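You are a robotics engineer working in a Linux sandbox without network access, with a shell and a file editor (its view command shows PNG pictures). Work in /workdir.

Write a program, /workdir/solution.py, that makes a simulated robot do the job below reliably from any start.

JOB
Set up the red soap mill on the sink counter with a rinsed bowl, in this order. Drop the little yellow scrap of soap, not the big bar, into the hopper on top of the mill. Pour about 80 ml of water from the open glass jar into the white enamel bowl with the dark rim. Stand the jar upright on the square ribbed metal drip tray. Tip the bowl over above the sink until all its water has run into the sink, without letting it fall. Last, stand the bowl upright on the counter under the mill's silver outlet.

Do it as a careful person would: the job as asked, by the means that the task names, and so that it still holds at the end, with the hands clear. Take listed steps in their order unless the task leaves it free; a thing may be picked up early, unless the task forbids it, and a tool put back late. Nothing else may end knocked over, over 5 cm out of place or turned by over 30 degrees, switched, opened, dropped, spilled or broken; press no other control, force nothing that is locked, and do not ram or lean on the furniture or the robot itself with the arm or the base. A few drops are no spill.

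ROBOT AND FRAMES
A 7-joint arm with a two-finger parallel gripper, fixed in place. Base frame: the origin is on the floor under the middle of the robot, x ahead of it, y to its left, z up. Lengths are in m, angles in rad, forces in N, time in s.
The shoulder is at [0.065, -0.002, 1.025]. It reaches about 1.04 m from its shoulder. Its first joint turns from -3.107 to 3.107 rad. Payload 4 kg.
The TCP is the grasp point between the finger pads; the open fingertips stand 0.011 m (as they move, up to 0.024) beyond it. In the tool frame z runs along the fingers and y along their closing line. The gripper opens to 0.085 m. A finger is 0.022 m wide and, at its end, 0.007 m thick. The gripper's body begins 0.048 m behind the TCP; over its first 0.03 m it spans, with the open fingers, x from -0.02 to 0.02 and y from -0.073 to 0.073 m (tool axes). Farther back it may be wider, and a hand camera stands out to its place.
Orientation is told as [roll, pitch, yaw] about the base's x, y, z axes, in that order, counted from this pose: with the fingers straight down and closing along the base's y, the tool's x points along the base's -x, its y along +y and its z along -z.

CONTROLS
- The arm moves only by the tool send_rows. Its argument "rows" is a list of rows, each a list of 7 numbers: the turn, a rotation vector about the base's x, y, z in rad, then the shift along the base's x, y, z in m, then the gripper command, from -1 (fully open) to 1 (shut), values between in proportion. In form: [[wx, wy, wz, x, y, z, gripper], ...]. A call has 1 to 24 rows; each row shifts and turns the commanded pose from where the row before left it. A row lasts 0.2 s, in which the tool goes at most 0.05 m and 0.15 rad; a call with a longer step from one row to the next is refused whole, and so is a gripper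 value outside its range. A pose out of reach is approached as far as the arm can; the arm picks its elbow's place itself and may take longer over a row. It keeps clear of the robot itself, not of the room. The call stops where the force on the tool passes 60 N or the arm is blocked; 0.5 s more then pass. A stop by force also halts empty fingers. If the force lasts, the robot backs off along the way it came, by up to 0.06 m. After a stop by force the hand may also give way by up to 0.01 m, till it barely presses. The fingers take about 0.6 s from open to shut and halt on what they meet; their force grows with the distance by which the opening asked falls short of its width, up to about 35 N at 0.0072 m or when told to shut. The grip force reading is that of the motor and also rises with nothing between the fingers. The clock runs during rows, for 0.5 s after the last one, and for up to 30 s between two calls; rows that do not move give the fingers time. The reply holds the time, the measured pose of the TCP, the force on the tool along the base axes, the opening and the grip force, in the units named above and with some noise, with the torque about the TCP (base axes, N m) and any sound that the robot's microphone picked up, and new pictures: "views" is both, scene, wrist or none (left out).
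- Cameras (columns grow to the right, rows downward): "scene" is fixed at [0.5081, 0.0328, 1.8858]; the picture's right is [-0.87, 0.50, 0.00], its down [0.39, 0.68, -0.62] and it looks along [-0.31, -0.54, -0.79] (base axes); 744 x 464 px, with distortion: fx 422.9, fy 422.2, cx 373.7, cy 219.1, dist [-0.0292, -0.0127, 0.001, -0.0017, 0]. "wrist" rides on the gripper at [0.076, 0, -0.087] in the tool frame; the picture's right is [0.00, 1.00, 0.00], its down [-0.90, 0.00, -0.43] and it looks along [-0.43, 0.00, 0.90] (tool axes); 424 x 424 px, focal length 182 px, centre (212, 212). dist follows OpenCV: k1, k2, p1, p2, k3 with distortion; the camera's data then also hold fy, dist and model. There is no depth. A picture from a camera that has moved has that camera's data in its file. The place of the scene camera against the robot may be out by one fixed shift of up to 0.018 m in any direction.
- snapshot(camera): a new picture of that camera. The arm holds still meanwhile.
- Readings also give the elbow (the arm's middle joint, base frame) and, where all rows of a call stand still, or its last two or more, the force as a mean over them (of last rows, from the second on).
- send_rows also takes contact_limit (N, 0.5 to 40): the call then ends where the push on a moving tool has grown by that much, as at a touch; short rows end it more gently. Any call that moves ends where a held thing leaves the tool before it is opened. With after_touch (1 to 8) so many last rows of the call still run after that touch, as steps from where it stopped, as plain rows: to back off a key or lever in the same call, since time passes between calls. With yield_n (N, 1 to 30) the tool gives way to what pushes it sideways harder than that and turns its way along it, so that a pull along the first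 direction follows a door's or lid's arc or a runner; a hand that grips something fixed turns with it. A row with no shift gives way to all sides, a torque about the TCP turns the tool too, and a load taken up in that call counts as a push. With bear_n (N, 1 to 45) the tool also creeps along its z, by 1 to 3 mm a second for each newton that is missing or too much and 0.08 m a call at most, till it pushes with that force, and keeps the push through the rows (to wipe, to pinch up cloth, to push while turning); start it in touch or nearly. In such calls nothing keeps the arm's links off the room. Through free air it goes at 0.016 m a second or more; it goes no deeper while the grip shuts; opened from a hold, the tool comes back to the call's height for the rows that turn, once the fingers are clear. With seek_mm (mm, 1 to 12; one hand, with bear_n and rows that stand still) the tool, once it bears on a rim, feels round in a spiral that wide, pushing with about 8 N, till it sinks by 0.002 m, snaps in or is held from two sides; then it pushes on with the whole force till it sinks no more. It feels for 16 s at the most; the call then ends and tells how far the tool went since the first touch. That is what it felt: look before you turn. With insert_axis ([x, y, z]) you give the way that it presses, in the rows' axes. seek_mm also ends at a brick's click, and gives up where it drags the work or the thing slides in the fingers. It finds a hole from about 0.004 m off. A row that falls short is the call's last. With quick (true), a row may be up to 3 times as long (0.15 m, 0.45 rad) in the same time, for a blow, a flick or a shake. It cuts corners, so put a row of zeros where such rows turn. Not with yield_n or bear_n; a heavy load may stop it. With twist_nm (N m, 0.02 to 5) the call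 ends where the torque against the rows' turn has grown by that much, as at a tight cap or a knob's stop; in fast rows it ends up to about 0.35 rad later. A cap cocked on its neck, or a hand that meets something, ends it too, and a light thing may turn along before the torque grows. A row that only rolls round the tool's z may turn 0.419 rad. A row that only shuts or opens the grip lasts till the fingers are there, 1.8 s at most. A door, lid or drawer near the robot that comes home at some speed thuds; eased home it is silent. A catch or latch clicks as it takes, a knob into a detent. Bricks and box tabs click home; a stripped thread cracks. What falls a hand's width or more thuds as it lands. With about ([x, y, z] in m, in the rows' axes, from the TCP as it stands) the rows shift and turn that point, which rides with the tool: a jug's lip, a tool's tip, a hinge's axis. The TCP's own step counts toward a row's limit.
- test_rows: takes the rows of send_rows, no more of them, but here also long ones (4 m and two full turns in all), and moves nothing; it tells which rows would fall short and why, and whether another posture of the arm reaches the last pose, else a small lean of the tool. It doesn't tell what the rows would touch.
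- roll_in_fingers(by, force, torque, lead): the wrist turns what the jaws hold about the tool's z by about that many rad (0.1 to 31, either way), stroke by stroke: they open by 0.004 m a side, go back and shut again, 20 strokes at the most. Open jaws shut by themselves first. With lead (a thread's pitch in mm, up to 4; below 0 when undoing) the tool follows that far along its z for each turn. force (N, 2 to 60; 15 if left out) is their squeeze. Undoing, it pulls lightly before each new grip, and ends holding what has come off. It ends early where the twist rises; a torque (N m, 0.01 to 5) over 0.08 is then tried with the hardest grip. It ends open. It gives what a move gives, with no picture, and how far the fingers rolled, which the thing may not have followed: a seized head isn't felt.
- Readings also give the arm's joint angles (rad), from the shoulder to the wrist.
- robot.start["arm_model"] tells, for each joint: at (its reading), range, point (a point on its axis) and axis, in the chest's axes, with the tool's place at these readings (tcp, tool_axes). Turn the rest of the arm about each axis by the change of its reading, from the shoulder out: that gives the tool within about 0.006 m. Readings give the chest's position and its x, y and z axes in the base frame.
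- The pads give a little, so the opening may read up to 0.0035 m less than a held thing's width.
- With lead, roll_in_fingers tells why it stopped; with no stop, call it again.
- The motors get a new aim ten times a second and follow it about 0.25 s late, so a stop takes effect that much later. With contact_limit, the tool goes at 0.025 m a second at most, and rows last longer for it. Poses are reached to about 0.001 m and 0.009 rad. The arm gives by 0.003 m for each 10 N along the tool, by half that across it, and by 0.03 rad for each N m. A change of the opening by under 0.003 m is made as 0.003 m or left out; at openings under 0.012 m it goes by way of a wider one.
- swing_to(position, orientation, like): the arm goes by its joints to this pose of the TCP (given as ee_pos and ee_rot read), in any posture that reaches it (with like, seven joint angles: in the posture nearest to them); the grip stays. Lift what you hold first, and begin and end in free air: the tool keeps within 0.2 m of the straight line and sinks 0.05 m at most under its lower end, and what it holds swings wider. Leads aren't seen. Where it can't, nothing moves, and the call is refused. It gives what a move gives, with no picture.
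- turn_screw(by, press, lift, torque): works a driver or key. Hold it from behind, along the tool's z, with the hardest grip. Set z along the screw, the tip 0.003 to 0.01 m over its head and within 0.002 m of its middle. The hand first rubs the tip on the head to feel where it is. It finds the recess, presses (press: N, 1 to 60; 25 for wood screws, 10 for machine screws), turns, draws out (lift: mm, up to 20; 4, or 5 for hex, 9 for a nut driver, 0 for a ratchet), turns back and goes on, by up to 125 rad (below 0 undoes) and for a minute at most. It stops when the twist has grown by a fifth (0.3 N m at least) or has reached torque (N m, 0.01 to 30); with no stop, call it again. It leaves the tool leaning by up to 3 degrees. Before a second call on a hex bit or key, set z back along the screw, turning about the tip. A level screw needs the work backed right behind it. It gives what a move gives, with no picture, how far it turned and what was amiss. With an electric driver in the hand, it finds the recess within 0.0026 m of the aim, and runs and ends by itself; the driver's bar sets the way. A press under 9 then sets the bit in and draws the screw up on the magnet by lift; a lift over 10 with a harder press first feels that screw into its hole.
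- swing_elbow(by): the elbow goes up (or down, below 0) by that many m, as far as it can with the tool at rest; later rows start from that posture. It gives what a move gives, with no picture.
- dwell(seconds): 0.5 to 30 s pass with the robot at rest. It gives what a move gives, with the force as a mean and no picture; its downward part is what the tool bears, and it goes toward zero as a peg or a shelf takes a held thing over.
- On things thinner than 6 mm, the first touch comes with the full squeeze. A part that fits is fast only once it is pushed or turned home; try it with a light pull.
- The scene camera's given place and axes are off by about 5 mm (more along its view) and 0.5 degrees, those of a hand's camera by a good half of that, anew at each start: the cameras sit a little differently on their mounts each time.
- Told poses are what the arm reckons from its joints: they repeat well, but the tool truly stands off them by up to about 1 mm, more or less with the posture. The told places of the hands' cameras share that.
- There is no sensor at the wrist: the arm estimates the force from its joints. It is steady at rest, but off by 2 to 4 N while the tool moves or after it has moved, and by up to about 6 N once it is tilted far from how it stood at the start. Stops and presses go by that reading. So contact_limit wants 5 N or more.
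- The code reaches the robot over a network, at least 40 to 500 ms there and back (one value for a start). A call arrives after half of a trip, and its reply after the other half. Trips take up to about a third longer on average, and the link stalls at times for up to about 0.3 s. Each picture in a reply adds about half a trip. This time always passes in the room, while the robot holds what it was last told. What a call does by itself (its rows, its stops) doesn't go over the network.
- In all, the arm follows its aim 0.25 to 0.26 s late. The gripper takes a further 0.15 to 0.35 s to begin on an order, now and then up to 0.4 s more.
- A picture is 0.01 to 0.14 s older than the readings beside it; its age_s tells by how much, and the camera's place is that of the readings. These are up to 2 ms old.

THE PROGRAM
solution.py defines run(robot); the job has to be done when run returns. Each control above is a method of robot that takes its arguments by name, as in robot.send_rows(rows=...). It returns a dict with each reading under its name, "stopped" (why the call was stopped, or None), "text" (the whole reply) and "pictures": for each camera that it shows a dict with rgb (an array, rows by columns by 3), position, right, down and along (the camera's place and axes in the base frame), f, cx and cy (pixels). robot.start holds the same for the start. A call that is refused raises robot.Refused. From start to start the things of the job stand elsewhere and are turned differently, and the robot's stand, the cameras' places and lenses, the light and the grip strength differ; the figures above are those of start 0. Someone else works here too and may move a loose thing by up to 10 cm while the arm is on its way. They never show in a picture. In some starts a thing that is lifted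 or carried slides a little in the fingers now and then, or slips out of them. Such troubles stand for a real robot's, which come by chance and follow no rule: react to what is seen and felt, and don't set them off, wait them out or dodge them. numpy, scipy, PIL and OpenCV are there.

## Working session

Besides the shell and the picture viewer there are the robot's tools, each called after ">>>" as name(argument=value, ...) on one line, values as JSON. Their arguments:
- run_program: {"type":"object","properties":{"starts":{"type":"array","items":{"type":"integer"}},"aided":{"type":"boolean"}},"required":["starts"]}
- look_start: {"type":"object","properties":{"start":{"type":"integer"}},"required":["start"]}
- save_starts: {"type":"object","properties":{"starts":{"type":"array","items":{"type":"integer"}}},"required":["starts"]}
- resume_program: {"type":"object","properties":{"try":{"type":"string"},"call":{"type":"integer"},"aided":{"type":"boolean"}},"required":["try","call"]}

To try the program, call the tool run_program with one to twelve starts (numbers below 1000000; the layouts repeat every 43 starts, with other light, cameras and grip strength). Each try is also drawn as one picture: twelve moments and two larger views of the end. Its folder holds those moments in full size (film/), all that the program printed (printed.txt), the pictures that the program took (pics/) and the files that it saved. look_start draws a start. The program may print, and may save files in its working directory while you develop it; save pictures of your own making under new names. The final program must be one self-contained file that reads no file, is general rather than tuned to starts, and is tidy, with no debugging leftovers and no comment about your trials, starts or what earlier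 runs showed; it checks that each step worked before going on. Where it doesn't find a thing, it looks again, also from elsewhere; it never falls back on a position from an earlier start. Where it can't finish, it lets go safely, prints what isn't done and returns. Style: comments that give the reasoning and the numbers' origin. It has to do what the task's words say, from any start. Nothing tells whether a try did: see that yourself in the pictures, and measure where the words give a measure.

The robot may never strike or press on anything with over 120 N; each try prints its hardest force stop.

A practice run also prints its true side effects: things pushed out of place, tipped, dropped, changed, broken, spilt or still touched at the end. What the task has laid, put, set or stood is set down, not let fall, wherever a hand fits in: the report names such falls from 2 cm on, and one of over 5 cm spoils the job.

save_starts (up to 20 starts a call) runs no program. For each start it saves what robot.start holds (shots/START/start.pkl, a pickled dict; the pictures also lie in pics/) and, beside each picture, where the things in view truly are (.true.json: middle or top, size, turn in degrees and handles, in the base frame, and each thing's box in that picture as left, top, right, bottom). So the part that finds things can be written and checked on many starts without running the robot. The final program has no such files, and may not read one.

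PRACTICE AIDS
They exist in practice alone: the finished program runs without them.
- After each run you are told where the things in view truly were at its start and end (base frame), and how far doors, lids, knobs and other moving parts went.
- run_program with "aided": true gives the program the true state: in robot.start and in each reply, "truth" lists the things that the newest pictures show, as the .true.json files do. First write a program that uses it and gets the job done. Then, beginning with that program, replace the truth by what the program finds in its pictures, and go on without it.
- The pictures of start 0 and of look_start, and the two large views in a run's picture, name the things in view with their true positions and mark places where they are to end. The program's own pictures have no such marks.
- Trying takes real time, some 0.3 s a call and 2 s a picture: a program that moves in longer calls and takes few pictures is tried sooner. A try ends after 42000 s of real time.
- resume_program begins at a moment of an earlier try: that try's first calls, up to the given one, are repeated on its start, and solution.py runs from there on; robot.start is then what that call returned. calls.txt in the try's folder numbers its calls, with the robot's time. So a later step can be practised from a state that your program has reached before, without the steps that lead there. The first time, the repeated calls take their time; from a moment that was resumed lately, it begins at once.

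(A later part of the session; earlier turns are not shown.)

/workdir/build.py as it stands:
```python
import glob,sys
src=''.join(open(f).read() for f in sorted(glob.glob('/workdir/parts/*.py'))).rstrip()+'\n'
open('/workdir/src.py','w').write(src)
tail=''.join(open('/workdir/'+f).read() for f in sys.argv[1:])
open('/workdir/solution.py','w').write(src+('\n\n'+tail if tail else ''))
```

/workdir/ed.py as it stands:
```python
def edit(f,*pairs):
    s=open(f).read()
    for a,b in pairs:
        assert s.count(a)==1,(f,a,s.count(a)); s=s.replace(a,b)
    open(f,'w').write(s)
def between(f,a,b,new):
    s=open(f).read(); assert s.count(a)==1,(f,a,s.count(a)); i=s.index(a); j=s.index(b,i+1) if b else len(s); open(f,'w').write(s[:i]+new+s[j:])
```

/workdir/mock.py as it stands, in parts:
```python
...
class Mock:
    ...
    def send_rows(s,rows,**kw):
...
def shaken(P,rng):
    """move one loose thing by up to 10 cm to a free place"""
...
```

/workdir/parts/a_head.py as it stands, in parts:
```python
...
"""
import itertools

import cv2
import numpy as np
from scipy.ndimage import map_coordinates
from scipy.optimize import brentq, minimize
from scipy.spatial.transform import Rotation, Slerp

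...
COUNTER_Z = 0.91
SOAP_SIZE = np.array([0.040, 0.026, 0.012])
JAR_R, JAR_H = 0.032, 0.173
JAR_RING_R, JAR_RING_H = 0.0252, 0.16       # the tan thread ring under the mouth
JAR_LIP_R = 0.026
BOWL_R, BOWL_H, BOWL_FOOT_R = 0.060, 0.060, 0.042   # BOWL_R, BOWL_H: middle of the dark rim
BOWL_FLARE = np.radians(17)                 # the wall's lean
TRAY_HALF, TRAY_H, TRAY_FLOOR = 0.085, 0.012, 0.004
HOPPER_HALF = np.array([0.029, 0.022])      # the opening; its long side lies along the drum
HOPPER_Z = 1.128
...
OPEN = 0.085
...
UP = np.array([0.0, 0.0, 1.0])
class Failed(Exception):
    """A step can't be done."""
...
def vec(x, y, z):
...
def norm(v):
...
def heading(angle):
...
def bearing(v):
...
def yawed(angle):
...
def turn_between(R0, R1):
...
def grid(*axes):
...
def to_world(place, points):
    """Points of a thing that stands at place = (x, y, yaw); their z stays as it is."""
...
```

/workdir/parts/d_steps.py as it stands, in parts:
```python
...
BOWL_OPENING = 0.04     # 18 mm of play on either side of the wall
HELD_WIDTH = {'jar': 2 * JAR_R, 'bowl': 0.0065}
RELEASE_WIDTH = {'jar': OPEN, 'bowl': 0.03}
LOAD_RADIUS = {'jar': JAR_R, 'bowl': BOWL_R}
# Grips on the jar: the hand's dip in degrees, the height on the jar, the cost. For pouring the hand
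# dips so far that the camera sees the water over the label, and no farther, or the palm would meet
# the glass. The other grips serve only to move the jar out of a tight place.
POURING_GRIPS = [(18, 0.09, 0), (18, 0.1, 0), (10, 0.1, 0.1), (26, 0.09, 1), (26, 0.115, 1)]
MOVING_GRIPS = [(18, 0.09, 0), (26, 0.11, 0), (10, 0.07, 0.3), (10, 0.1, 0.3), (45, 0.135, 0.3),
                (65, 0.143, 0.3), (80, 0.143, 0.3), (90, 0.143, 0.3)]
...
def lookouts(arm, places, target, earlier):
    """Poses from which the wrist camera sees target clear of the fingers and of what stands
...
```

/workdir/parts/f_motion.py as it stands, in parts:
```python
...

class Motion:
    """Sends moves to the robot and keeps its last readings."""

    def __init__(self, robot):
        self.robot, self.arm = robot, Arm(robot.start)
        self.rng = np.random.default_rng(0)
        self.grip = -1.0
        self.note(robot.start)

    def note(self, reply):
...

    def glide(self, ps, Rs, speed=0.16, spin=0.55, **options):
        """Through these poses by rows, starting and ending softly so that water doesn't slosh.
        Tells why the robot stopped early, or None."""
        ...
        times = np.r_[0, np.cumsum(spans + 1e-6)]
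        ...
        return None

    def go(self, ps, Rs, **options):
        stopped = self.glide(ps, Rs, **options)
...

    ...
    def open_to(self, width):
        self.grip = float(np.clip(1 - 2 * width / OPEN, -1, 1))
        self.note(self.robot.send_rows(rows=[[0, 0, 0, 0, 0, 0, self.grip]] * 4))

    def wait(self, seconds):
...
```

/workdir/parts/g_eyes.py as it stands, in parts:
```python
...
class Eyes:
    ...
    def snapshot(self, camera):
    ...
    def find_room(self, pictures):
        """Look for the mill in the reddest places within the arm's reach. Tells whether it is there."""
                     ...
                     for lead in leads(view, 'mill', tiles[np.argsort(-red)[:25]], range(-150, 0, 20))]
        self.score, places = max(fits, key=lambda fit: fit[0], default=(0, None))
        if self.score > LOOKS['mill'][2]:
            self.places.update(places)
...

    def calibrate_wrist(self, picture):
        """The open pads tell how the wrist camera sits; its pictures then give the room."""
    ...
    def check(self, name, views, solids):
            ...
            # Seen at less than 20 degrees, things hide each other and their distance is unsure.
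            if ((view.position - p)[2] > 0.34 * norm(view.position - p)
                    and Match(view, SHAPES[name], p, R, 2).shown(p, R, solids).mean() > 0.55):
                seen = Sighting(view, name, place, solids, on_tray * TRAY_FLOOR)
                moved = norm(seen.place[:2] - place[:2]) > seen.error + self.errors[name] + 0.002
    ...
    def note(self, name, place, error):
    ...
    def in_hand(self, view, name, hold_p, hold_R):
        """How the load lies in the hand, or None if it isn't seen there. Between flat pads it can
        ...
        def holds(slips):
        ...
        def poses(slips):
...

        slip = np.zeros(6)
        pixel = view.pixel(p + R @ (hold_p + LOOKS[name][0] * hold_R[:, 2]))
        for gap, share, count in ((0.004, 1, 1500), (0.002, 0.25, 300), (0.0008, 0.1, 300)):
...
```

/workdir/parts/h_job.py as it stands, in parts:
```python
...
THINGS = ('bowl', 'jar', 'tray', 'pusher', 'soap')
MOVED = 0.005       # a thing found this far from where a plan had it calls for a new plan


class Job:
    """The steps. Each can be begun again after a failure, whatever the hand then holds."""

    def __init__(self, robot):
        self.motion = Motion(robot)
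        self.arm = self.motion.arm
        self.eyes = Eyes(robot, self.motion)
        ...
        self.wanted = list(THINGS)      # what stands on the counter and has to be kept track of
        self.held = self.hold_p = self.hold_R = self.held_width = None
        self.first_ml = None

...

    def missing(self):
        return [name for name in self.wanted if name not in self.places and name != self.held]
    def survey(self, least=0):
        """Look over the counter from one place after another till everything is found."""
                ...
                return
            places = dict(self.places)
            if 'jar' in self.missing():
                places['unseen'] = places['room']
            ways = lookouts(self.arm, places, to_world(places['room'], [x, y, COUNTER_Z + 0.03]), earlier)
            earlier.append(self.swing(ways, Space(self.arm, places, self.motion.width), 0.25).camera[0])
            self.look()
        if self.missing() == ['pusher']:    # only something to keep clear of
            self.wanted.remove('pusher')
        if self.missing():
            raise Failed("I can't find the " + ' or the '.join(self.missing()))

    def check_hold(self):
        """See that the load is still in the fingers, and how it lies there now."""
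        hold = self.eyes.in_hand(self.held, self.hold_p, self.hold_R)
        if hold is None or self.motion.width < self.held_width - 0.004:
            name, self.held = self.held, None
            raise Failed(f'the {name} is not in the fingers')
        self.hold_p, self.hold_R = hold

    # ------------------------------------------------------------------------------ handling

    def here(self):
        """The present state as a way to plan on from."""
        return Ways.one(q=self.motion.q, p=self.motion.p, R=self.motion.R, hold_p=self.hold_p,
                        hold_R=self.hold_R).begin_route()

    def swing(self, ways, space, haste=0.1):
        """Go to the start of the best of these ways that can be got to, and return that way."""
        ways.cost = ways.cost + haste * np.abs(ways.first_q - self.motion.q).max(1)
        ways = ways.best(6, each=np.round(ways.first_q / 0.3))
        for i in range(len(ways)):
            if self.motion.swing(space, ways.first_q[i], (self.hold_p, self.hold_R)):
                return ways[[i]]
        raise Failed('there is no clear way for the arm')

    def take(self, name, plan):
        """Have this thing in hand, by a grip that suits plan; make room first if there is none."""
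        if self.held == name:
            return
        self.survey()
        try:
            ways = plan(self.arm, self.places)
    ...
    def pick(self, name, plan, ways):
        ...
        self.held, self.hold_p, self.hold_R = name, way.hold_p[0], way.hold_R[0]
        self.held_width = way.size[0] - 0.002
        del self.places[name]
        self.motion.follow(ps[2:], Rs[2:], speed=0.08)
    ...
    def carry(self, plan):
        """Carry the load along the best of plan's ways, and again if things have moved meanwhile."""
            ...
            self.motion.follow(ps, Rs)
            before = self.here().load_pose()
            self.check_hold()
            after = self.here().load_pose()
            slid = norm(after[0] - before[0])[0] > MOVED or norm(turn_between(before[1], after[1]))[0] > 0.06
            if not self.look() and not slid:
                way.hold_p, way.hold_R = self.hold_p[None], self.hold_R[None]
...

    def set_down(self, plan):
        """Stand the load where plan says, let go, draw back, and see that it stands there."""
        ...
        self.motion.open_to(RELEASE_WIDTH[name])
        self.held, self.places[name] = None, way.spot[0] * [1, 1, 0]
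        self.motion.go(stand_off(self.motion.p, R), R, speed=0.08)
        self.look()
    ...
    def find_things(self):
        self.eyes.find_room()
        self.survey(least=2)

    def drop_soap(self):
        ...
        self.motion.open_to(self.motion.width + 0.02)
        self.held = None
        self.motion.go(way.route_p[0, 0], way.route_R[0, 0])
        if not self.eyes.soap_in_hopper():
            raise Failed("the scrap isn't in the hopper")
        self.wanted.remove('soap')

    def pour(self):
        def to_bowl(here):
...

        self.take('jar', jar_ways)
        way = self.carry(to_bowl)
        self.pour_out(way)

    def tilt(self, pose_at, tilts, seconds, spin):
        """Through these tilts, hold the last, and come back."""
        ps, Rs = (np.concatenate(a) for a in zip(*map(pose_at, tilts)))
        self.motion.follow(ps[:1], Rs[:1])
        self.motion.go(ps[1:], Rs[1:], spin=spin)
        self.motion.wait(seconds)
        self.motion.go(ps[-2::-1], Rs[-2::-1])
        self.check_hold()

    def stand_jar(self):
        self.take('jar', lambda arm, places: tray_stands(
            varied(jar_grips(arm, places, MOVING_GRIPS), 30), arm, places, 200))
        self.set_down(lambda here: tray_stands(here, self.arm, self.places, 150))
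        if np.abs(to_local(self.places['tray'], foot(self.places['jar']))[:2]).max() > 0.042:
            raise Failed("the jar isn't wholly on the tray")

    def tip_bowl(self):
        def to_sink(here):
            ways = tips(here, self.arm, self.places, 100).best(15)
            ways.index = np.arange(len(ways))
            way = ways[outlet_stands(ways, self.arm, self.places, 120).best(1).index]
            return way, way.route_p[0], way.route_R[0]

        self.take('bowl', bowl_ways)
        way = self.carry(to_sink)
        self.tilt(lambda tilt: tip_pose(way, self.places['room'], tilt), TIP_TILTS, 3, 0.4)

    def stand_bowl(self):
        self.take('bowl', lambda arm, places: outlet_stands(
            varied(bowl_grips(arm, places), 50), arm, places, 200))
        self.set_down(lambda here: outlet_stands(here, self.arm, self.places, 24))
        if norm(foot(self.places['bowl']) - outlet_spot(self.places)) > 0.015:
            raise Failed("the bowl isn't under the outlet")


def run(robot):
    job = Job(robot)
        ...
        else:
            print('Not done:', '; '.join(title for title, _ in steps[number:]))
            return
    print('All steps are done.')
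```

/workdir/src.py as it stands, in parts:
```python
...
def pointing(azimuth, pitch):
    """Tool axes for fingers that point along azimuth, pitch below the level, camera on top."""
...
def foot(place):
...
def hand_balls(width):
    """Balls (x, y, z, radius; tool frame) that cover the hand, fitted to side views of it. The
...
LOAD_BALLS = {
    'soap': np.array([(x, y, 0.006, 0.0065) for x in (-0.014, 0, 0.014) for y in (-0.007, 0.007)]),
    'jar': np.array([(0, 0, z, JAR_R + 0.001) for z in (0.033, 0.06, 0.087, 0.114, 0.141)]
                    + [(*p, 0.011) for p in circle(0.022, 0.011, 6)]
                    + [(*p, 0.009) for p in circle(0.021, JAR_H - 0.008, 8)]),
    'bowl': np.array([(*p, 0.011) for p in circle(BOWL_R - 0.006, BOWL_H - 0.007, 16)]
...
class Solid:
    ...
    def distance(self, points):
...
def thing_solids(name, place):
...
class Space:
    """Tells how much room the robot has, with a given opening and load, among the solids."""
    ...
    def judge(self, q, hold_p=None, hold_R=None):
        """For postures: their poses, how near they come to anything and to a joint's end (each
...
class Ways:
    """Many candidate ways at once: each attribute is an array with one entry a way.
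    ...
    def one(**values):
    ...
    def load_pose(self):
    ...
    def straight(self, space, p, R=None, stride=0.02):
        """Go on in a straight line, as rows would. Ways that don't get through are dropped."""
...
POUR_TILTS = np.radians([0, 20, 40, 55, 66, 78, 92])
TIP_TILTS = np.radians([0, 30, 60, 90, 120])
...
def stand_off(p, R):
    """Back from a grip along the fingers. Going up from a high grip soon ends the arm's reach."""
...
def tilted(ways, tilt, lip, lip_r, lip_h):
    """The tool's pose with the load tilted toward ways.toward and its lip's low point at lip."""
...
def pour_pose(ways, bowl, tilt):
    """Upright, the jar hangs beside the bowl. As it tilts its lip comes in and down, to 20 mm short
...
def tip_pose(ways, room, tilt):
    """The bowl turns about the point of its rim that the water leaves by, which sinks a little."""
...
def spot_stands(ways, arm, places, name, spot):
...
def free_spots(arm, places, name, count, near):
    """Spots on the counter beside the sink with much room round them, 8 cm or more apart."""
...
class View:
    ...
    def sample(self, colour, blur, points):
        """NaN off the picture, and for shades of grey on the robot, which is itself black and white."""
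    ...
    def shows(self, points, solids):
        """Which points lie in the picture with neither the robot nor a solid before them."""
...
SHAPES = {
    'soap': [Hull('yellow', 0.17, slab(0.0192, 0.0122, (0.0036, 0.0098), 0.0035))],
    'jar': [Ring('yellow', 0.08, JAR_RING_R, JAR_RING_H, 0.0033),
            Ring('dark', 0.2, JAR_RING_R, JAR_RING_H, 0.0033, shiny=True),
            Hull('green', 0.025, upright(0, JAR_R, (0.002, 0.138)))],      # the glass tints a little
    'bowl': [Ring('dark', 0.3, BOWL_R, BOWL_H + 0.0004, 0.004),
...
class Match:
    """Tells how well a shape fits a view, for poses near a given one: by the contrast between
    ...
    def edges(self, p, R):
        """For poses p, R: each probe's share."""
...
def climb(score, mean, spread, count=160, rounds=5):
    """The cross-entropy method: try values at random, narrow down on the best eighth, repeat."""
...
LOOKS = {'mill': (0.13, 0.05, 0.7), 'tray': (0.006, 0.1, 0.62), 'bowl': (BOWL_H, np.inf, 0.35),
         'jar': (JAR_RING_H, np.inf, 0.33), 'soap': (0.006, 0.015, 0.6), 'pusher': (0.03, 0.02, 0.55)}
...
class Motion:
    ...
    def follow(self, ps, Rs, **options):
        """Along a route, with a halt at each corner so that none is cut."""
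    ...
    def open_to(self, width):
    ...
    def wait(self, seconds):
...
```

View /workdir/v/a.png

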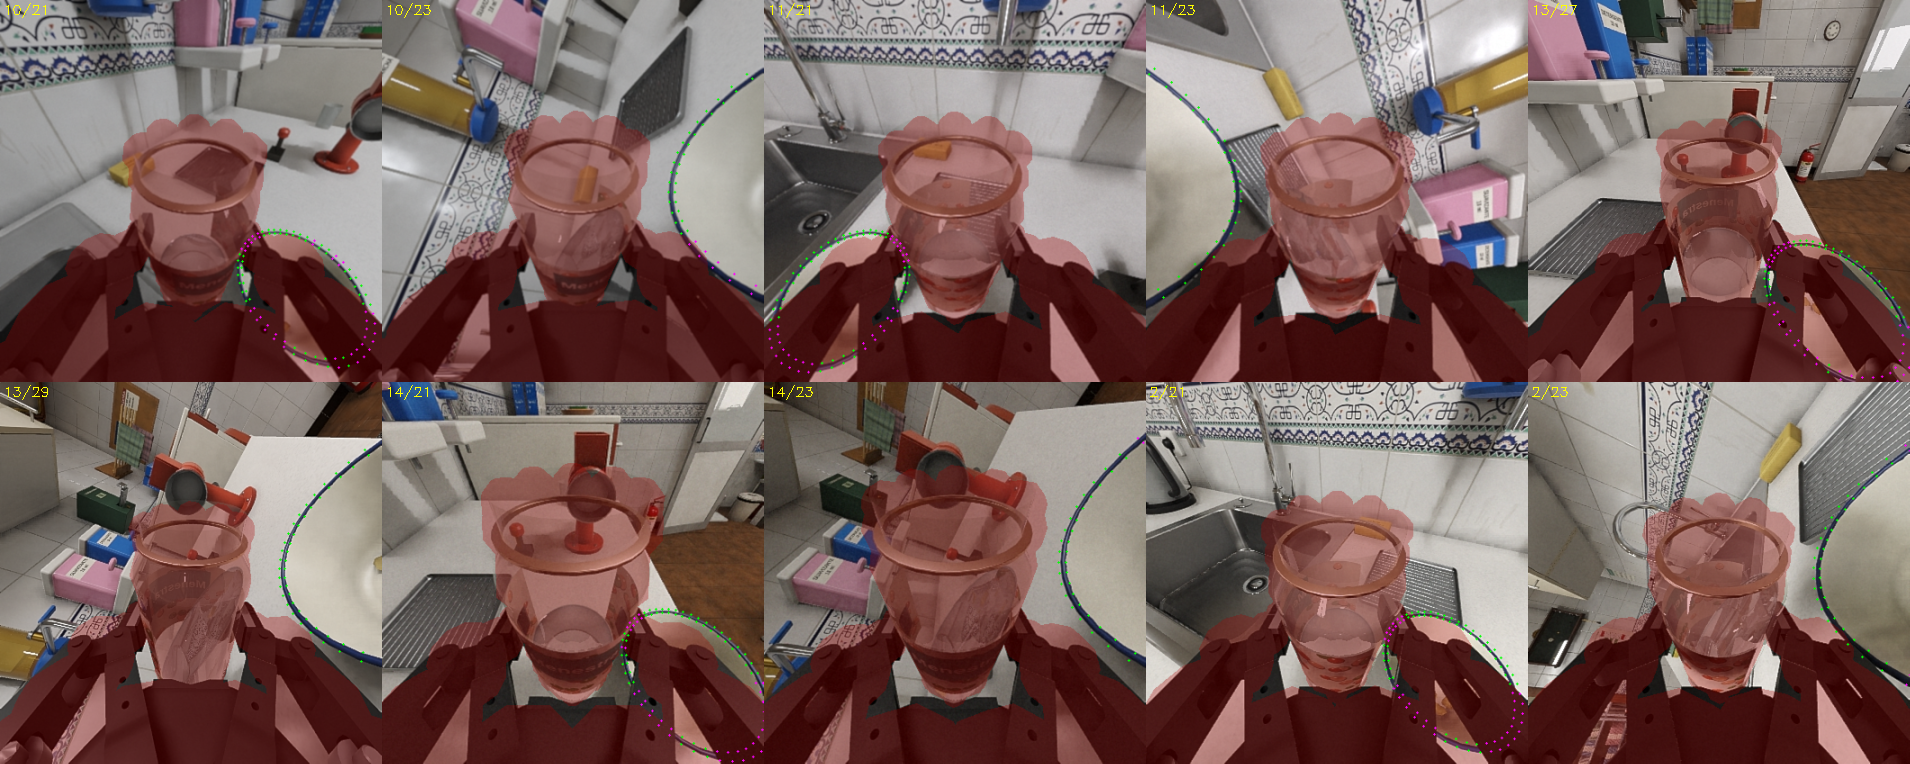

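```bash
cd /workdir && export OMP_NUM_THREADS=1 OPENBLAS_NUM_THREADS=1 && cp -r parts /tmp/parts_bak1 && python3 - <<'E'
from ed import *
edit('parts/a_head.py',
("import itertools\n\n",""),
("from scipy.ndimage import map_coordinates\nfrom scipy.optimize import brentq, minimize\n",""),
("JAR_LIP_R = 0.026\n","JAR_LIP_R = 0.026\nWATER_R = 0.027                             # the water's surface in the jar\n"))
edit('parts/g_eyes.py',
("        self.score, places = max(fits, key=lambda fit: fit[0], default=(0, None))\n        if self.score >","        score, places = max(fits, key=lambda fit: fit[0], default=(0, None))\n        if score >"),
("""            if ((view.position - p)[2] > 0.34 * norm(view.position - p)
                    and Match(view, SHAPES[name], p, R, 2).shown(p, R, solids).mean() > 0.55):
""","""            # Of the bowl's rim a short arc is enough, and from the pouring hand no more shows.
            if ((view.position - p)[2] > 0.34 * norm(view.position - p)
                    and Match(view, SHAPES[name], p, R, 2).shown(p, R, solids).mean()
                    > (0.28 if name == 'bowl' else 0.55)):
"""))
between('parts/g_eyes.py',"        slip = np.zeros(6)\n",None,'''        def fitted(stages):
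            slip = np.zeros(6)
            for gap, share, count in stages:
                match = Match(view, SHAPES[name], *poses(slip), max(gap / pixel, 1.6))
                slip = climb(lambda slips: match(*poses(slips)) - 0.03 * np.log1p(norm(4 * slips / doubt) ** 2),
                             slip, share * doubt, count)
            shown = match.shown(*poses(slip), [])
            return match.edges(*poses(slip[None]))[0, shown].sum() / max(shown.sum(), 0.4 * len(shown)), slip

        # Near where it was, and far and wide; the latter has to fit clearly better to be believed.
        pixel = view.pixel(p + R @ (hold_p + LOOKS[name][0] * hold_R[:, 2]))
        stages = [(0.004, 1, 1500), (0.002, 0.25, 300), (0.0008, 0.1, 300)]
        near, wide = fitted(stages[1:]), fitted(stages)
        score, slip = wide if wide[0] > 1.1 * near[0] else near
        return holds(slip) if score > LOOKS[name][2] else None

    def water_level(self, view, hold_p, hold_R, low, high):
        """The water's height in the held, upright jar if it shows between low and high, else None.
        The surface is a bluish disc. Going down the far wall, its edge is the last step toward
        blue; the label's lower edge may make another step above it."""
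        p, axis = self.motion.p + self.motion.R @ hold_p, self.motion.R @ hold_R[:, 2]
        levels = np.arange(low - 0.0025, high + 0.0025, 0.00025)
        arc = WATER_R * heading(bearing(p - view.position) + np.linspace(-0.7, 0.7, 29))
        blue = view.sample('blue', 0.7, p + levels[:, None, None] * axis + arc)
        steps = gaussian_filter1d(np.median(blue[:-20] - blue[20:], 1), 3)     # over 5 mm
        peaks = find_peaks(steps, height=0.024, prominence=0.01)[0]
        return levels[10 + peaks[0]] if len(peaks) else None

    def soap_in_hopper(self):
        """Yellow shows in the hopper's opening (the empty one is red and grey), and none on its rim."""
        view = self.view('wrist')
        flat = grid(np.linspace(-1.1, 1.1, 23), np.linspace(-1.1, 1.1, 23))
        points = to_world(self.places['mill'], vec(*(flat * HOPPER_HALF).T, HOPPER_Z))
        yellow = view.sample('yellow', 1, points) > np.median(view.colours['yellow']) + 0.07
        out = np.abs(flat).max(1)
        return yellow[out < 0.95].mean() > 0.03 and yellow[out > 1.05].mean() < 0.12


''')
edit('parts/a_head.py',("from scipy.spatial","from scipy.ndimage import gaussian_filter1d\nfrom scipy.signal import find_peaks\nfrom scipy.spatial"))
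between('parts/f_motion.py',"    def glide(self","    def go(self",'''    def rows(self, ps, Rs, speed=0.16, spin=0.55):
        """Rows through these poses that start and end softly, so that water doesn't slosh."""
        ps, Rs = np.vstack([self.p, ps]), np.concatenate([[self.R], np.reshape(Rs, (-1, 3, 3))])
        spans = np.maximum(norm(np.diff(ps, axis=0)) / speed, norm(turn_between(Rs[:-1], Rs[1:])) / spin)
        times = np.r_[0, np.cumsum(spans + 1e-6)]
        count = int(times[-1] * np.pi / 2 / ROW_TIME) + 2
        at = times[-1] * (1 - np.cos(np.linspace(0, np.pi, count + 1))) / 2
        p = np.stack([np.interp(at, times, column) for column in ps.T], 1)
        R = Slerp(times, Rotation.from_matrix(Rs))(at).as_matrix()
        return np.c_[turn_between(R[:-1], R[1:]), np.diff(p, axis=0)]

    def send(self, rows, **options):
        """Tells why the robot stopped early, or None."""
        rows = np.c_[rows, np.full(len(rows), self.grip)]
        for first in range(0, len(rows), 24):
            stopped = self.note(self.robot.send_rows(rows=rows[first:first + 24].tolist(), **options))
            if stopped:
                return stopped
        return None

    def glide(self, ps, Rs, speed=0.16, spin=0.55, **options):
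        ps, Rs = np.reshape(ps, (-1, 3)), np.reshape(Rs, (-1, 3, 3))
        stopped = self.send(self.rows(ps, Rs, speed, spin), **options)
        if not stopped and (norm(self.p - ps[-1]) > 0.008 or norm(turn_between(self.R, Rs[-1])) > 0.06):
            return 'the arm fell short'
        return stopped

''')
edit('parts/f_motion.py',("\nclass Motion:","\nROW_TIME = 0.2\n\n\nclass Motion:"),
("        self.note(self.robot.send_rows(rows=[[0, 0, 0, 0, 0, 0, self.grip]] * 4))\n","        self.send(np.zeros((4, 6)))\n"))
edit('parts/d_steps.py',
("HELD_WIDTH = {'jar': 2 * JAR_R, 'bowl': 0.0065}\nRELEASE_WIDTH = {'jar': OPEN, 'bowl': 0.03}\nLOAD_RADIUS = {'jar': JAR_R, 'bowl': BOWL_R}\n",
 "HELD_WIDTH = {'soap': SOAP_SIZE[1], 'jar': 2 * JAR_R, 'bowl': 0.0065}\nRELEASE_WIDTH = {'soap': 0.055, 'jar': OPEN, 'bowl': 0.03}\nLOAD_RADIUS = {'soap': 0.03, 'jar': JAR_R, 'bowl': BOWL_R}\n"),
("""For pouring the hand
# dips so far that the camera sees the water over the label, and no farther, or the palm would meet
# the glass. The other grips serve only to move the jar out of a tight place.
POURING_GRIPS = [(18, 0.09, 0), (18, 0.1, 0), (10, 0.1, 0.1), (26, 0.09, 1), (26, 0.115, 1)]
""","""For pouring, the camera
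# has to see the water through the band of clear glass between the label and the thread ring. The
# other grips serve only to move the jar.
POURING_GRIPS = [(18, 0.09, 0), (18, 0.1, 0), (14, 0.105, 0.2), (22, 0.088, 0.2), (10, 0.115, 0.5)]
"""))
between('parts/h_job.py',"        self.held = self.hold_p = self.hold_R = self.held_width = None\n","    def missing(self):",'''        self.held = self.hold_p = self.hold_R = self.least_width = None
        self.first_level = self.level = None

    # ------------------------------------------------------------------------------ looking

    def look(self, cameras=('wrist', 'scene')):
        """Look from where the arm stands. Tells whether anything has moved or gone."""
        before, balls = dict(self.places), np.zeros((0, 4))
        if self.held:
            (p,), (R,) = self.here().load_pose()
            balls = np.c_[p + LOAD_BALLS[self.held][:, :3] @ R.T, LOAD_BALLS[self.held][:, 3]]
        self.eyes.look(cameras, [name for name in self.wanted if name != self.held], balls)
        return any(name not in self.places or name not in before
                   or norm(self.places[name][:2] - before[name][:2]) > MOVED
                   for name in {*before, *self.places})

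''')
between('parts/h_job.py',"    def check_hold(self):","    # ------------------------------------------------------------------------------ handling",'''    def check_hold(self):
        """See that the load is still in the fingers, and how it lies there now. Tells whether it
        has slid."""
        if self.motion.width < self.least_width:
            name, self.held = self.held, None
            raise Failed(f'the {name} is not in the fingers')
        hold = self.eyes.in_hand(self.eyes.view('wrist'), self.held, self.hold_p, self.hold_R)
        if hold is None:    # the opening tells that it is there, though the camera can't make it out
            return False
        seen_at = LOOKS[self.held][0]
        slid = (norm(hold[0] - self.hold_p + seen_at * (hold[1] - self.hold_R)[:, 2]) > 0.004
                or norm(turn_between(self.hold_R, hold[1])) > 0.07)
        self.hold_p, self.hold_R = hold
        return slid

    def look_down_at(self, target, earlier):
        """Take the wrist camera to where it sees target, and return that place."""
        places = dict(self.places)
        if 'jar' in self.missing():
            places['unseen'] = places['room']
        ways = lookouts(self.arm, places, target, earlier)
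        return self.swing(ways, Space(self.arm, places, self.motion.width), 0.25).camera[0]

    def rise(self, height, angle=0.0):
        """Up, and round about the vertical, for a better view, if that way is clear."""
        space = Space(self.arm, self.places, self.motion.width, load=self.held)
        way = self.here().straight(space, self.motion.p[None] + height * UP, yawed([angle]) @ self.motion.R)
        self.motion.go(way.p, way.R)

''')
edit('parts/h_job.py',
("""            places = dict(self.places)
            if 'jar' in self.missing():
                places['unseen'] = places['room']
            ways = lookouts(self.arm, places, to_world(places['room'], [x, y, COUNTER_Z + 0.03]), earlier)
            earlier.append(self.swing(ways, Space(self.arm, places, self.motion.width), 0.25).camera[0])
""","""            earlier.append(self.look_down_at(to_world(self.places['room'], [x, y, COUNTER_Z + 0.03]), earlier))
"""),
("        self.held_width = way.size[0] - 0.002\n","        self.least_width = max(way.size[0] - 0.007, 0.0018)     # the pads give by up to 3.5 mm\n"),
("""            before = self.here().load_pose()
            self.check_hold()
            after = self.here().load_pose()
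            slid = norm(after[0] - before[0])[0] > MOVED or norm(turn_between(before[1], after[1]))[0] > 0.06
""","""            slid = self.check_hold()
"""),
("""            if self.missing():
                raise Failed('I have lost sight of the ' + self.missing()[0])
""","""            self.look_for_missing()
"""),
("    def set_down(self, plan):",'''    def look_for_missing(self):
        """With a load in hand: from higher up, where the arm hides less."""
        for _ in range(2):
            if self.missing():
                self.rise(0.09)
                self.look()
        if self.missing():
            raise Failed('I have lost sight of the ' + self.missing()[0])

    def set_down(self, plan):'''),
("        self.held, self.places[name] = None, way.spot[0] * [1, 1, 0]\n","        self.held = None\n        self.eyes.note(name, vec(*way.spot[0, :2], way.facing[0] * (name == 'soap')), 0.005)\n"),
("""        self.eyes.find_room()
        self.survey(least=2)
""","""        if not self.eyes.first_looks:
            self.eyes.calibrate_wrist(self.start['pictures']['wrist'])
            self.eyes.find_room(self.start['pictures'])
        # With nothing known of the room the hand only goes up a little and turns on the spot.
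        for height, angle in ((0.15, 0), (0, 0.7), (0, -1.4), (0, 0.7)):
            if 'room' not in self.places:
                self.rise(height * (self.motion.p[2] < 1.25), angle)
                self.eyes.find_room({camera: self.eyes.snapshot(camera) for camera in ('wrist', 'scene')})
        if 'room' not in self.places:
            raise Failed("I can't find the mill")
        self.survey(least=2)
"""),
("        self.motion = Motion(robot)\n","        self.start, self.motion = robot.start, Motion(robot)\n"),
("""        if not self.eyes.soap_in_hopper():
            raise Failed("the scrap isn't in the hopper")
""","""        if not self.eyes.soap_in_hopper():
            self.look_down_at(vec(*self.places['mill'][:2], HOPPER_Z), [])
            if not self.eyes.soap_in_hopper():
                raise Failed("the scrap isn't in the hopper")
"""))
E
sed -n '/def recover/,/the steps$/p' parts/h_job.py
```

```text
    def recover(self):
        """After a failure: put down what is held, get clear, and look again."""
        if self.held:
            try:
                self.check_hold()
            except Failed:
                pass
        if self.held in ('jar', 'bowl'):
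            spot = next(free_spots(self.arm, self.places, self.held, 1, self.motion.p))
            self.set_down(lambda here: spot_stands(here, self.arm, self.places, self.held, spot))
        elif not self.held:
            self.motion.open_to(OPEN if self.motion.width > 0.04 else 0.04)
            self.motion.glide(stand_off(self.motion.p, self.motion.R), self.motion.R, contact_limit=12)
            self.look()
            self.survey()

    # ------------------------------------------------------------------------------ the steps
```

```bash
cd /workdir && export OMP_NUM_THREADS=1 OPENBLAS_NUM_THREADS=1 && python3 build.py && cat > tmp.py <<'E'
import numpy as np, src as S
np.set_printoptions(precision=0,suppress=True,linewidth=170)
bowl=np.zeros(3); sol=S.thing_solids('bowl',bowl); H=S.hand_balls(0.064); L=S.LOAD_BALLS['jar']
for pitch,h in((18,0.09),(18,0.1),(10,0.115)):
  R0=S.pointing(0,np.radians(pitch)); hp=R0.T@(-h*S.UP); hR=R0.T
  w=S.Ways.one(hold_p=hp,hold_R=hR,toward=np.pi/2,facing=0.0)
  print('grip',pitch,h)
  for short in(0.02,0.01,0,-0.01):
    o=[]
    for t in (66,72,78,84,88,92):
        for z in np.arange(0.06,0.14,0.001):
            lip=S.foot(bowl)-short*S.heading(w.toward)+z*S.UP; p,R=S.tilted(w,np.radians(t),lip,S.JAR_LIP_R,S.JAR_H); p,R=p[0],R[0]
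            c=np.vstack([p+H[:,:3]@R.T,p+(hp+L[:,:3]@hR.T)@R.T]); r=np.r_[H[:,3],L[:,3]]
            rb=min((s.distance(c)-r).min() for s in sol); rc=min((c[:,2]-r).min(),(p-0.31*R[:,2])[2]-0.072)-0.91
            if min(rb,rc)>0.008: o.append('%d:%.0f%s'%(t,z*1000,'b' if rb<rc else 'c')); break
    print('   short',short,o)
E
python3 tmp.py
```

```text
grip 18 0.09
   short 0.02 ['66:129b', '72:118b', '78:85b', '84:81b', '88:79b', '92:76b']
   short 0.01 ['66:134b', '72:126b', '78:118b', '84:108b', '88:101b', '92:94b']
   short 0 ['66:138b', '72:131b', '78:123b', '84:114b', '88:109b', '92:103b']
   short -0.01 ['66:139b', '72:133b', '78:127b', '84:119b', '88:114b', '92:108b']
grip 18 0.1
   short 0.02 ['66:129b', '72:123b', '78:115b', '84:107b', '88:101b', '92:95b']
   short 0.01 ['66:134b', '72:128b', '78:120b', '84:113b', '88:109b', '92:104b']
   short 0 ['66:135b', '72:130b', '78:124b', '84:118b', '88:113b', '92:108b']
   short -0.01 ['66:135b', '72:131b', '78:126b', '84:120b', '88:116b', '92:112b']
grip 10 0.115
   short 0.02 ['66:129b', '72:123b', '78:117b', '84:112b', '88:108b', '92:105b']
   short 0.01 ['66:132b', '72:127b', '78:122b', '84:116b', '88:111b', '92:107b']
   short 0 ['66:132b', '72:128b', '78:124b', '84:119b', '88:115b', '92:111b']
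   short -0.01 ['66:132b', '72:128b', '78:124b', '84:119b', '88:116b', '92:113b']
```

```bash
cd /workdir && export OMP_NUM_THREADS=1 OPENBLAS_NUM_THREADS=1 && python3 - <<'E'
from ed import *
between('parts/h_job.py',"    def recover(self):","    # ------------------------------------------------------------------------------ the steps",'''    def put_aside(self):
        spot = next(free_spots(self.arm, self.places, self.held, 1, self.motion.p), None)
        if spot is None:
            raise Failed(f'there is no free spot for the {self.held}')
        self.set_down(lambda here: spot_stands(here, self.arm, self.places, self.held, spot))

    def back_off(self):
        """Open, and draw back along the fingers if anything may be near them."""
        motion = self.motion
        shut = motion.width < OPEN - 0.005
        motion.open_to(OPEN if motion.width > 0.04 else 0.045)
        if shut and motion.p[2] < HOPPER_Z or Space(self.arm, self.places).judge(motion.q[None])[2] > 0.5:
            motion.glide(stand_off(motion.p, motion.R), motion.R, contact_limit=12)

    def recover(self):
        """After a failure: put down what is held, get clear, and look again."""
        if 'room' not in self.places:
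            return
        if self.held and self.motion.width < self.least_width:
            self.held = None
        if self.held:
            self.check_hold()
            self.put_aside()
        else:
            self.back_off()
            self.look()
            self.survey()

    def let_go(self):
        """On giving up: leave the load on a free spot, or else lower it till it rests."""
        try:
            if self.held:
                self.put_aside()
        except Failed:
            if self.held:
                self.motion.glide(vec(*self.motion.p[:2], COUNTER_Z), self.motion.R, contact_limit=6)
                self.held = None
                self.back_off()

''')
between('parts/h_job.py',"        self.take('jar', jar_ways)\n","    def stand_jar(self):",'''        self.take('jar', jar_ways)
        way = None
        for _ in range(6):
            way = way or self.carry(to_bowl)
            if self.first_level is None:
                self.first_level = self.level = self.measure_level(0.045, 0.092)
            goal = self.first_level - POUR_ML / ML_PER_M
            if (self.level - goal) * ML_PER_M < 8:
                print(f'Poured about {(self.first_level - self.level) * ML_PER_M:.0f} ml.')
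                return
            if not self.pour_down_to(way, goal):
                way = None
        raise Failed("the water doesn't run as it should")

    def measure_level(self, low, high):
        self.motion.wait(1)     # for the water to settle
        for _ in range(2):
            level = self.eyes.water_level(self.eyes.view('wrist'), self.hold_p, self.hold_R, low, high)
            if level is not None:
                return level
            self.rise(0.04)     # before another background
        raise Failed("I can't see the water in the jar")

    def pour_down_to(self, way, goal):
        """One pour. Tells whether the bowl and the jar were where they should be."""
        def poses(tilts):
            return map(np.concatenate, zip(*(pour_pose(way, self.places['bowl'], t) for t in tilts)))

        (up_p, up_R), tilt = poses(POUR_TILTS[:5]), pouring_tilt(goal)
        self.motion.follow(up_p[:1], up_R[:1])
        try:
            self.motion.go(up_p, up_R)
            if self.check_hold() | self.look():     # a last look just before the water runs
                return False
            ps, Rs = poses([min(POUR_TILTS[5], tilt - 0.01), tilt])
            there = self.motion.rows(ps, Rs, spin=0.5)
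            self.level = goal
            stopped = self.motion.send(np.vstack([there, np.zeros((POUR_ROWS, 6)), -there[::-1]]))
        finally:
            self.motion.go(up_p[::-1], up_R[::-1])
        slid = self.check_hold()
        self.level = self.measure_level(goal - 0.012, self.first_level + 0.003 if stopped else goal + 0.014)
        return not slid and not stopped

''')
edit('parts/h_job.py',
("""        self.tilt(lambda tilt: tip_pose(way, self.places['room'], tilt), TIP_TILTS, 3, 0.4)
""","""        ps, Rs = map(np.concatenate, zip(*(tip_pose(way, self.places['room'], t) for t in TIP_TILTS)))
        self.motion.follow(ps[:1], Rs[:1])
        try:
            self.motion.go(ps, Rs, spin=0.4)
            self.motion.wait(3)
        finally:
            self.motion.go(ps[::-1], Rs[::-1])
        self.check_hold()
"""),
("""            print('Not done:', '; '.join(title for title, _ in steps[number:]))
""","""            job.let_go()
            print('Not done:', '; '.join(title for title, _ in steps[number:]))
"""),
("MOVED = 0.005 ","POUR_ML, ML_PER_M, POUR_ROWS = 80, np.pi * WATER_R ** 2 * 1e6, 10\nMOVED = 0.005 "),
("\n\nclass Job:","\n\ndef pouring_tilt(level):\n    return np.radians(min(85.5 + (0.0485 - level) / 0.0041, 92))\n\n\nclass Job:"))
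E
cat > dev_truth.py <<'E'
# ---- development only: compare what the eyes hold with the truth (aided runs)
_NAMES={'soap':'soap end','jar':'glass jar','bowl':'enamel bowl','tray':'drip tray'}
_ml=Job.measure_level
def _measure(self,low,high):
    l=_ml(self,low,high); print('  level %.1f call %d'%(l*1000,self.motion.robot.n)); return l
Job.measure_level=_measure
_pt=pouring_tilt
def pouring_tilt(level):
    t=_pt(level); print('  goal %.1f tilt %.1f'%(level*1000,np.degrees(t))); return t
_look=Job.look
def _look2(self,*a):
    b=dict(self.places); r=_look(self,*a)
    if r and len(b)>2:
        print('  change at call',self.motion.robot.n,[(n,'gone' if n not in self.places else 'new' if n not in b else round(1000*norm(self.places[n][:2]-b[n][:2]))) for n in sorted({*b,*self.places}) if n not in b or n not in self.places or norm(self.places[n][:2]-b[n][:2])>MOVED])
    return r
Job.look=_look2
_ch=Job.check_hold
def _ch2(self):
    b=self.hold_p,self.hold_R; r=_ch(self)
    if b[0] is self.hold_p: print('  unseen in hand',self.held,'call',self.motion.robot.n)
    elif r: print('  slid',self.held,'call',self.motion.robot.n,((self.hold_p-b[0])*1000).round(1),np.degrees(turn_between(b[1],self.hold_R)).round(1))
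    return r
Job.check_hold=_ch2
E
python3 - <<'E'
from ed import *
between('mock.py',"class Eyes:","def shaken(",'''class Eyes:
    def __init__(s,robot,motion): s.robot,s.places,s.first_looks,s.l=robot,{},[],0.08
    def calibrate_wrist(s,p): s.first_looks.append(1)
    def find_room(s,p): s.places['room']=s.robot.P['room']; s.places['mill']=s.robot.P['mill']
    def look(s,cams,names,*a): s.places.update({n:s.robot.P[n].copy() for n in names if n in s.robot.P})
    def view(s,c): return None
    def note(s,n,p,e): s.places[n]=p
    def in_hand(s,v,name,hp,hR): return (hp,hR) if s.robot.held==name else None
    def water_level(s,v,hp,hR,low,high): return 0.062 if low==0.045 else 0.027
    def soap_in_hopper(s): return True
S.Eyes=Eyes
''')
E
python3 build.py dev_truth.py dev_log.py && time python3 mock.py "range(43)"
```

```text
 0  calls 177 swing 12 cpu 23 | Poured about 80 ml. / All steps are done.
 1  calls 169 swing 8 cpu 18 | Poured about 80 ml. / All steps are done.
 2  calls 171 swing 10 cpu 26 | Poured about 80 ml. / All steps are done.
 3  calls 172 swing 9 cpu 24 | Poured about 80 ml. / All steps are done.
 4  calls 173 swing 11 cpu 23 | Poured about 80 ml. / All steps are done.
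 5  calls 169 swing 9 cpu 22 | Poured about 80 ml. / All steps are done.
 6  calls 218 swing 10 cpu 31 | Poured about 80 ml. / All steps are done.
 7  calls 170 swing 8 cpu 23 | Poured about 80 ml. / All steps are done.
 8  calls 174 swing 11 cpu 26 | Poured about 80 ml. / All steps are done.
 9  calls 179 swing 14 cpu 22 | Poured about 80 ml. / All steps are done.
10  calls 171 swing 10 cpu 26 | Poured about 80 ml. / All steps are done.
11  calls 173 swing 10 cpu 26 | Poured about 80 ml. / All steps are done.
12  calls 166 swing 9 cpu 25 | Poured about 80 ml. / All steps are done.
13  calls 167 swing 8 cpu 22 | Poured about 80 ml. / All steps are done.
14  calls 170 swing 11 cpu 19 | Poured about 80 ml. / All steps are done.
15  calls 168 swing 9 cpu 22 | Poured about 80 ml. / All steps are done.
16  calls 213 swing 13 cpu 48 | Poured about 80 ml. / All steps are done.
17  calls 172 swing 12 cpu 25 | Poured about 80 ml. / All steps are done.
18  calls 166 swing 9 cpu 24 | Poured about 80 ml. / All steps are done.
19  calls 170 swing 10 cpu 18 | Poured about 80 ml. / All steps are done.
20  calls 168 swing 8 cpu 23 | Poured about 80 ml. / All steps are done.
21  calls 167 swing 9 cpu 24 | Poured about 80 ml. / All steps are done.
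22  calls 215 swing 11 cpu 34 | Poured about 80 ml. / All steps are done.
23  calls 210 swing 11 cpu 20 | Poured about 80 ml. / All steps are done.
24  calls 170 swing 10 cpu 21 | Poured about 80 ml. / All steps are done.
25  calls 168 swing 9 cpu 29 | Poured about 80 ml. / All steps are done.
26  calls 177 swing 11 cpu 27 | Poured about 80 ml. / All steps are done.
27  calls 171 swing 11 cpu 26 | Poured about 80 ml. / All steps are done.
28  calls 169 swing 9 cpu 28 | Poured about 80 ml. / All steps are done.
29  calls 173 swing 11 cpu 26 | Poured about 80 ml. / All steps are done.
30  calls 171 swing 11 cpu 28 | Poured about 80 ml. / All steps are done.
31  calls 168 swing 8 cpu 27 | Poured about 80 ml. / All steps are done.
32  calls 171 swing 13 cpu 24 | Poured about 80 ml. / All steps are done.
33  calls 165 swing 9 cpu 24 | Poured about 80 ml. / All steps are done.
34  calls 166 swing 9 cpu 28 | Poured about 80 ml. / All steps are done.
35  calls 170 swing 11 cpu 22 | Poured about 80 ml. / All steps are done.
36  calls 172 swing 11 cpu 22 | Poured about 80 ml. / All steps are done.
37  calls 168 swing 10 cpu 23 | Poured about 80 ml. / All steps are done.
38  calls 214 swing 12 cpu 35 | Poured about 80 ml. / All steps are done.
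39  calls 173 swing 10 cpu 24 | Poured about 80 ml. / All steps are done.
40  calls 171 swing 10 cpu 30 | Poured about 80 ml. / All steps are done.
41  calls 213 swing 10 cpu 33 | Poured about 80 ml. / All steps are done.
42  calls 170 swing 9 cpu 21 | Poured about 80 ml. / All steps are done.
real	9m25.797s
user	17m29.956s
sys	0m44.289s
```

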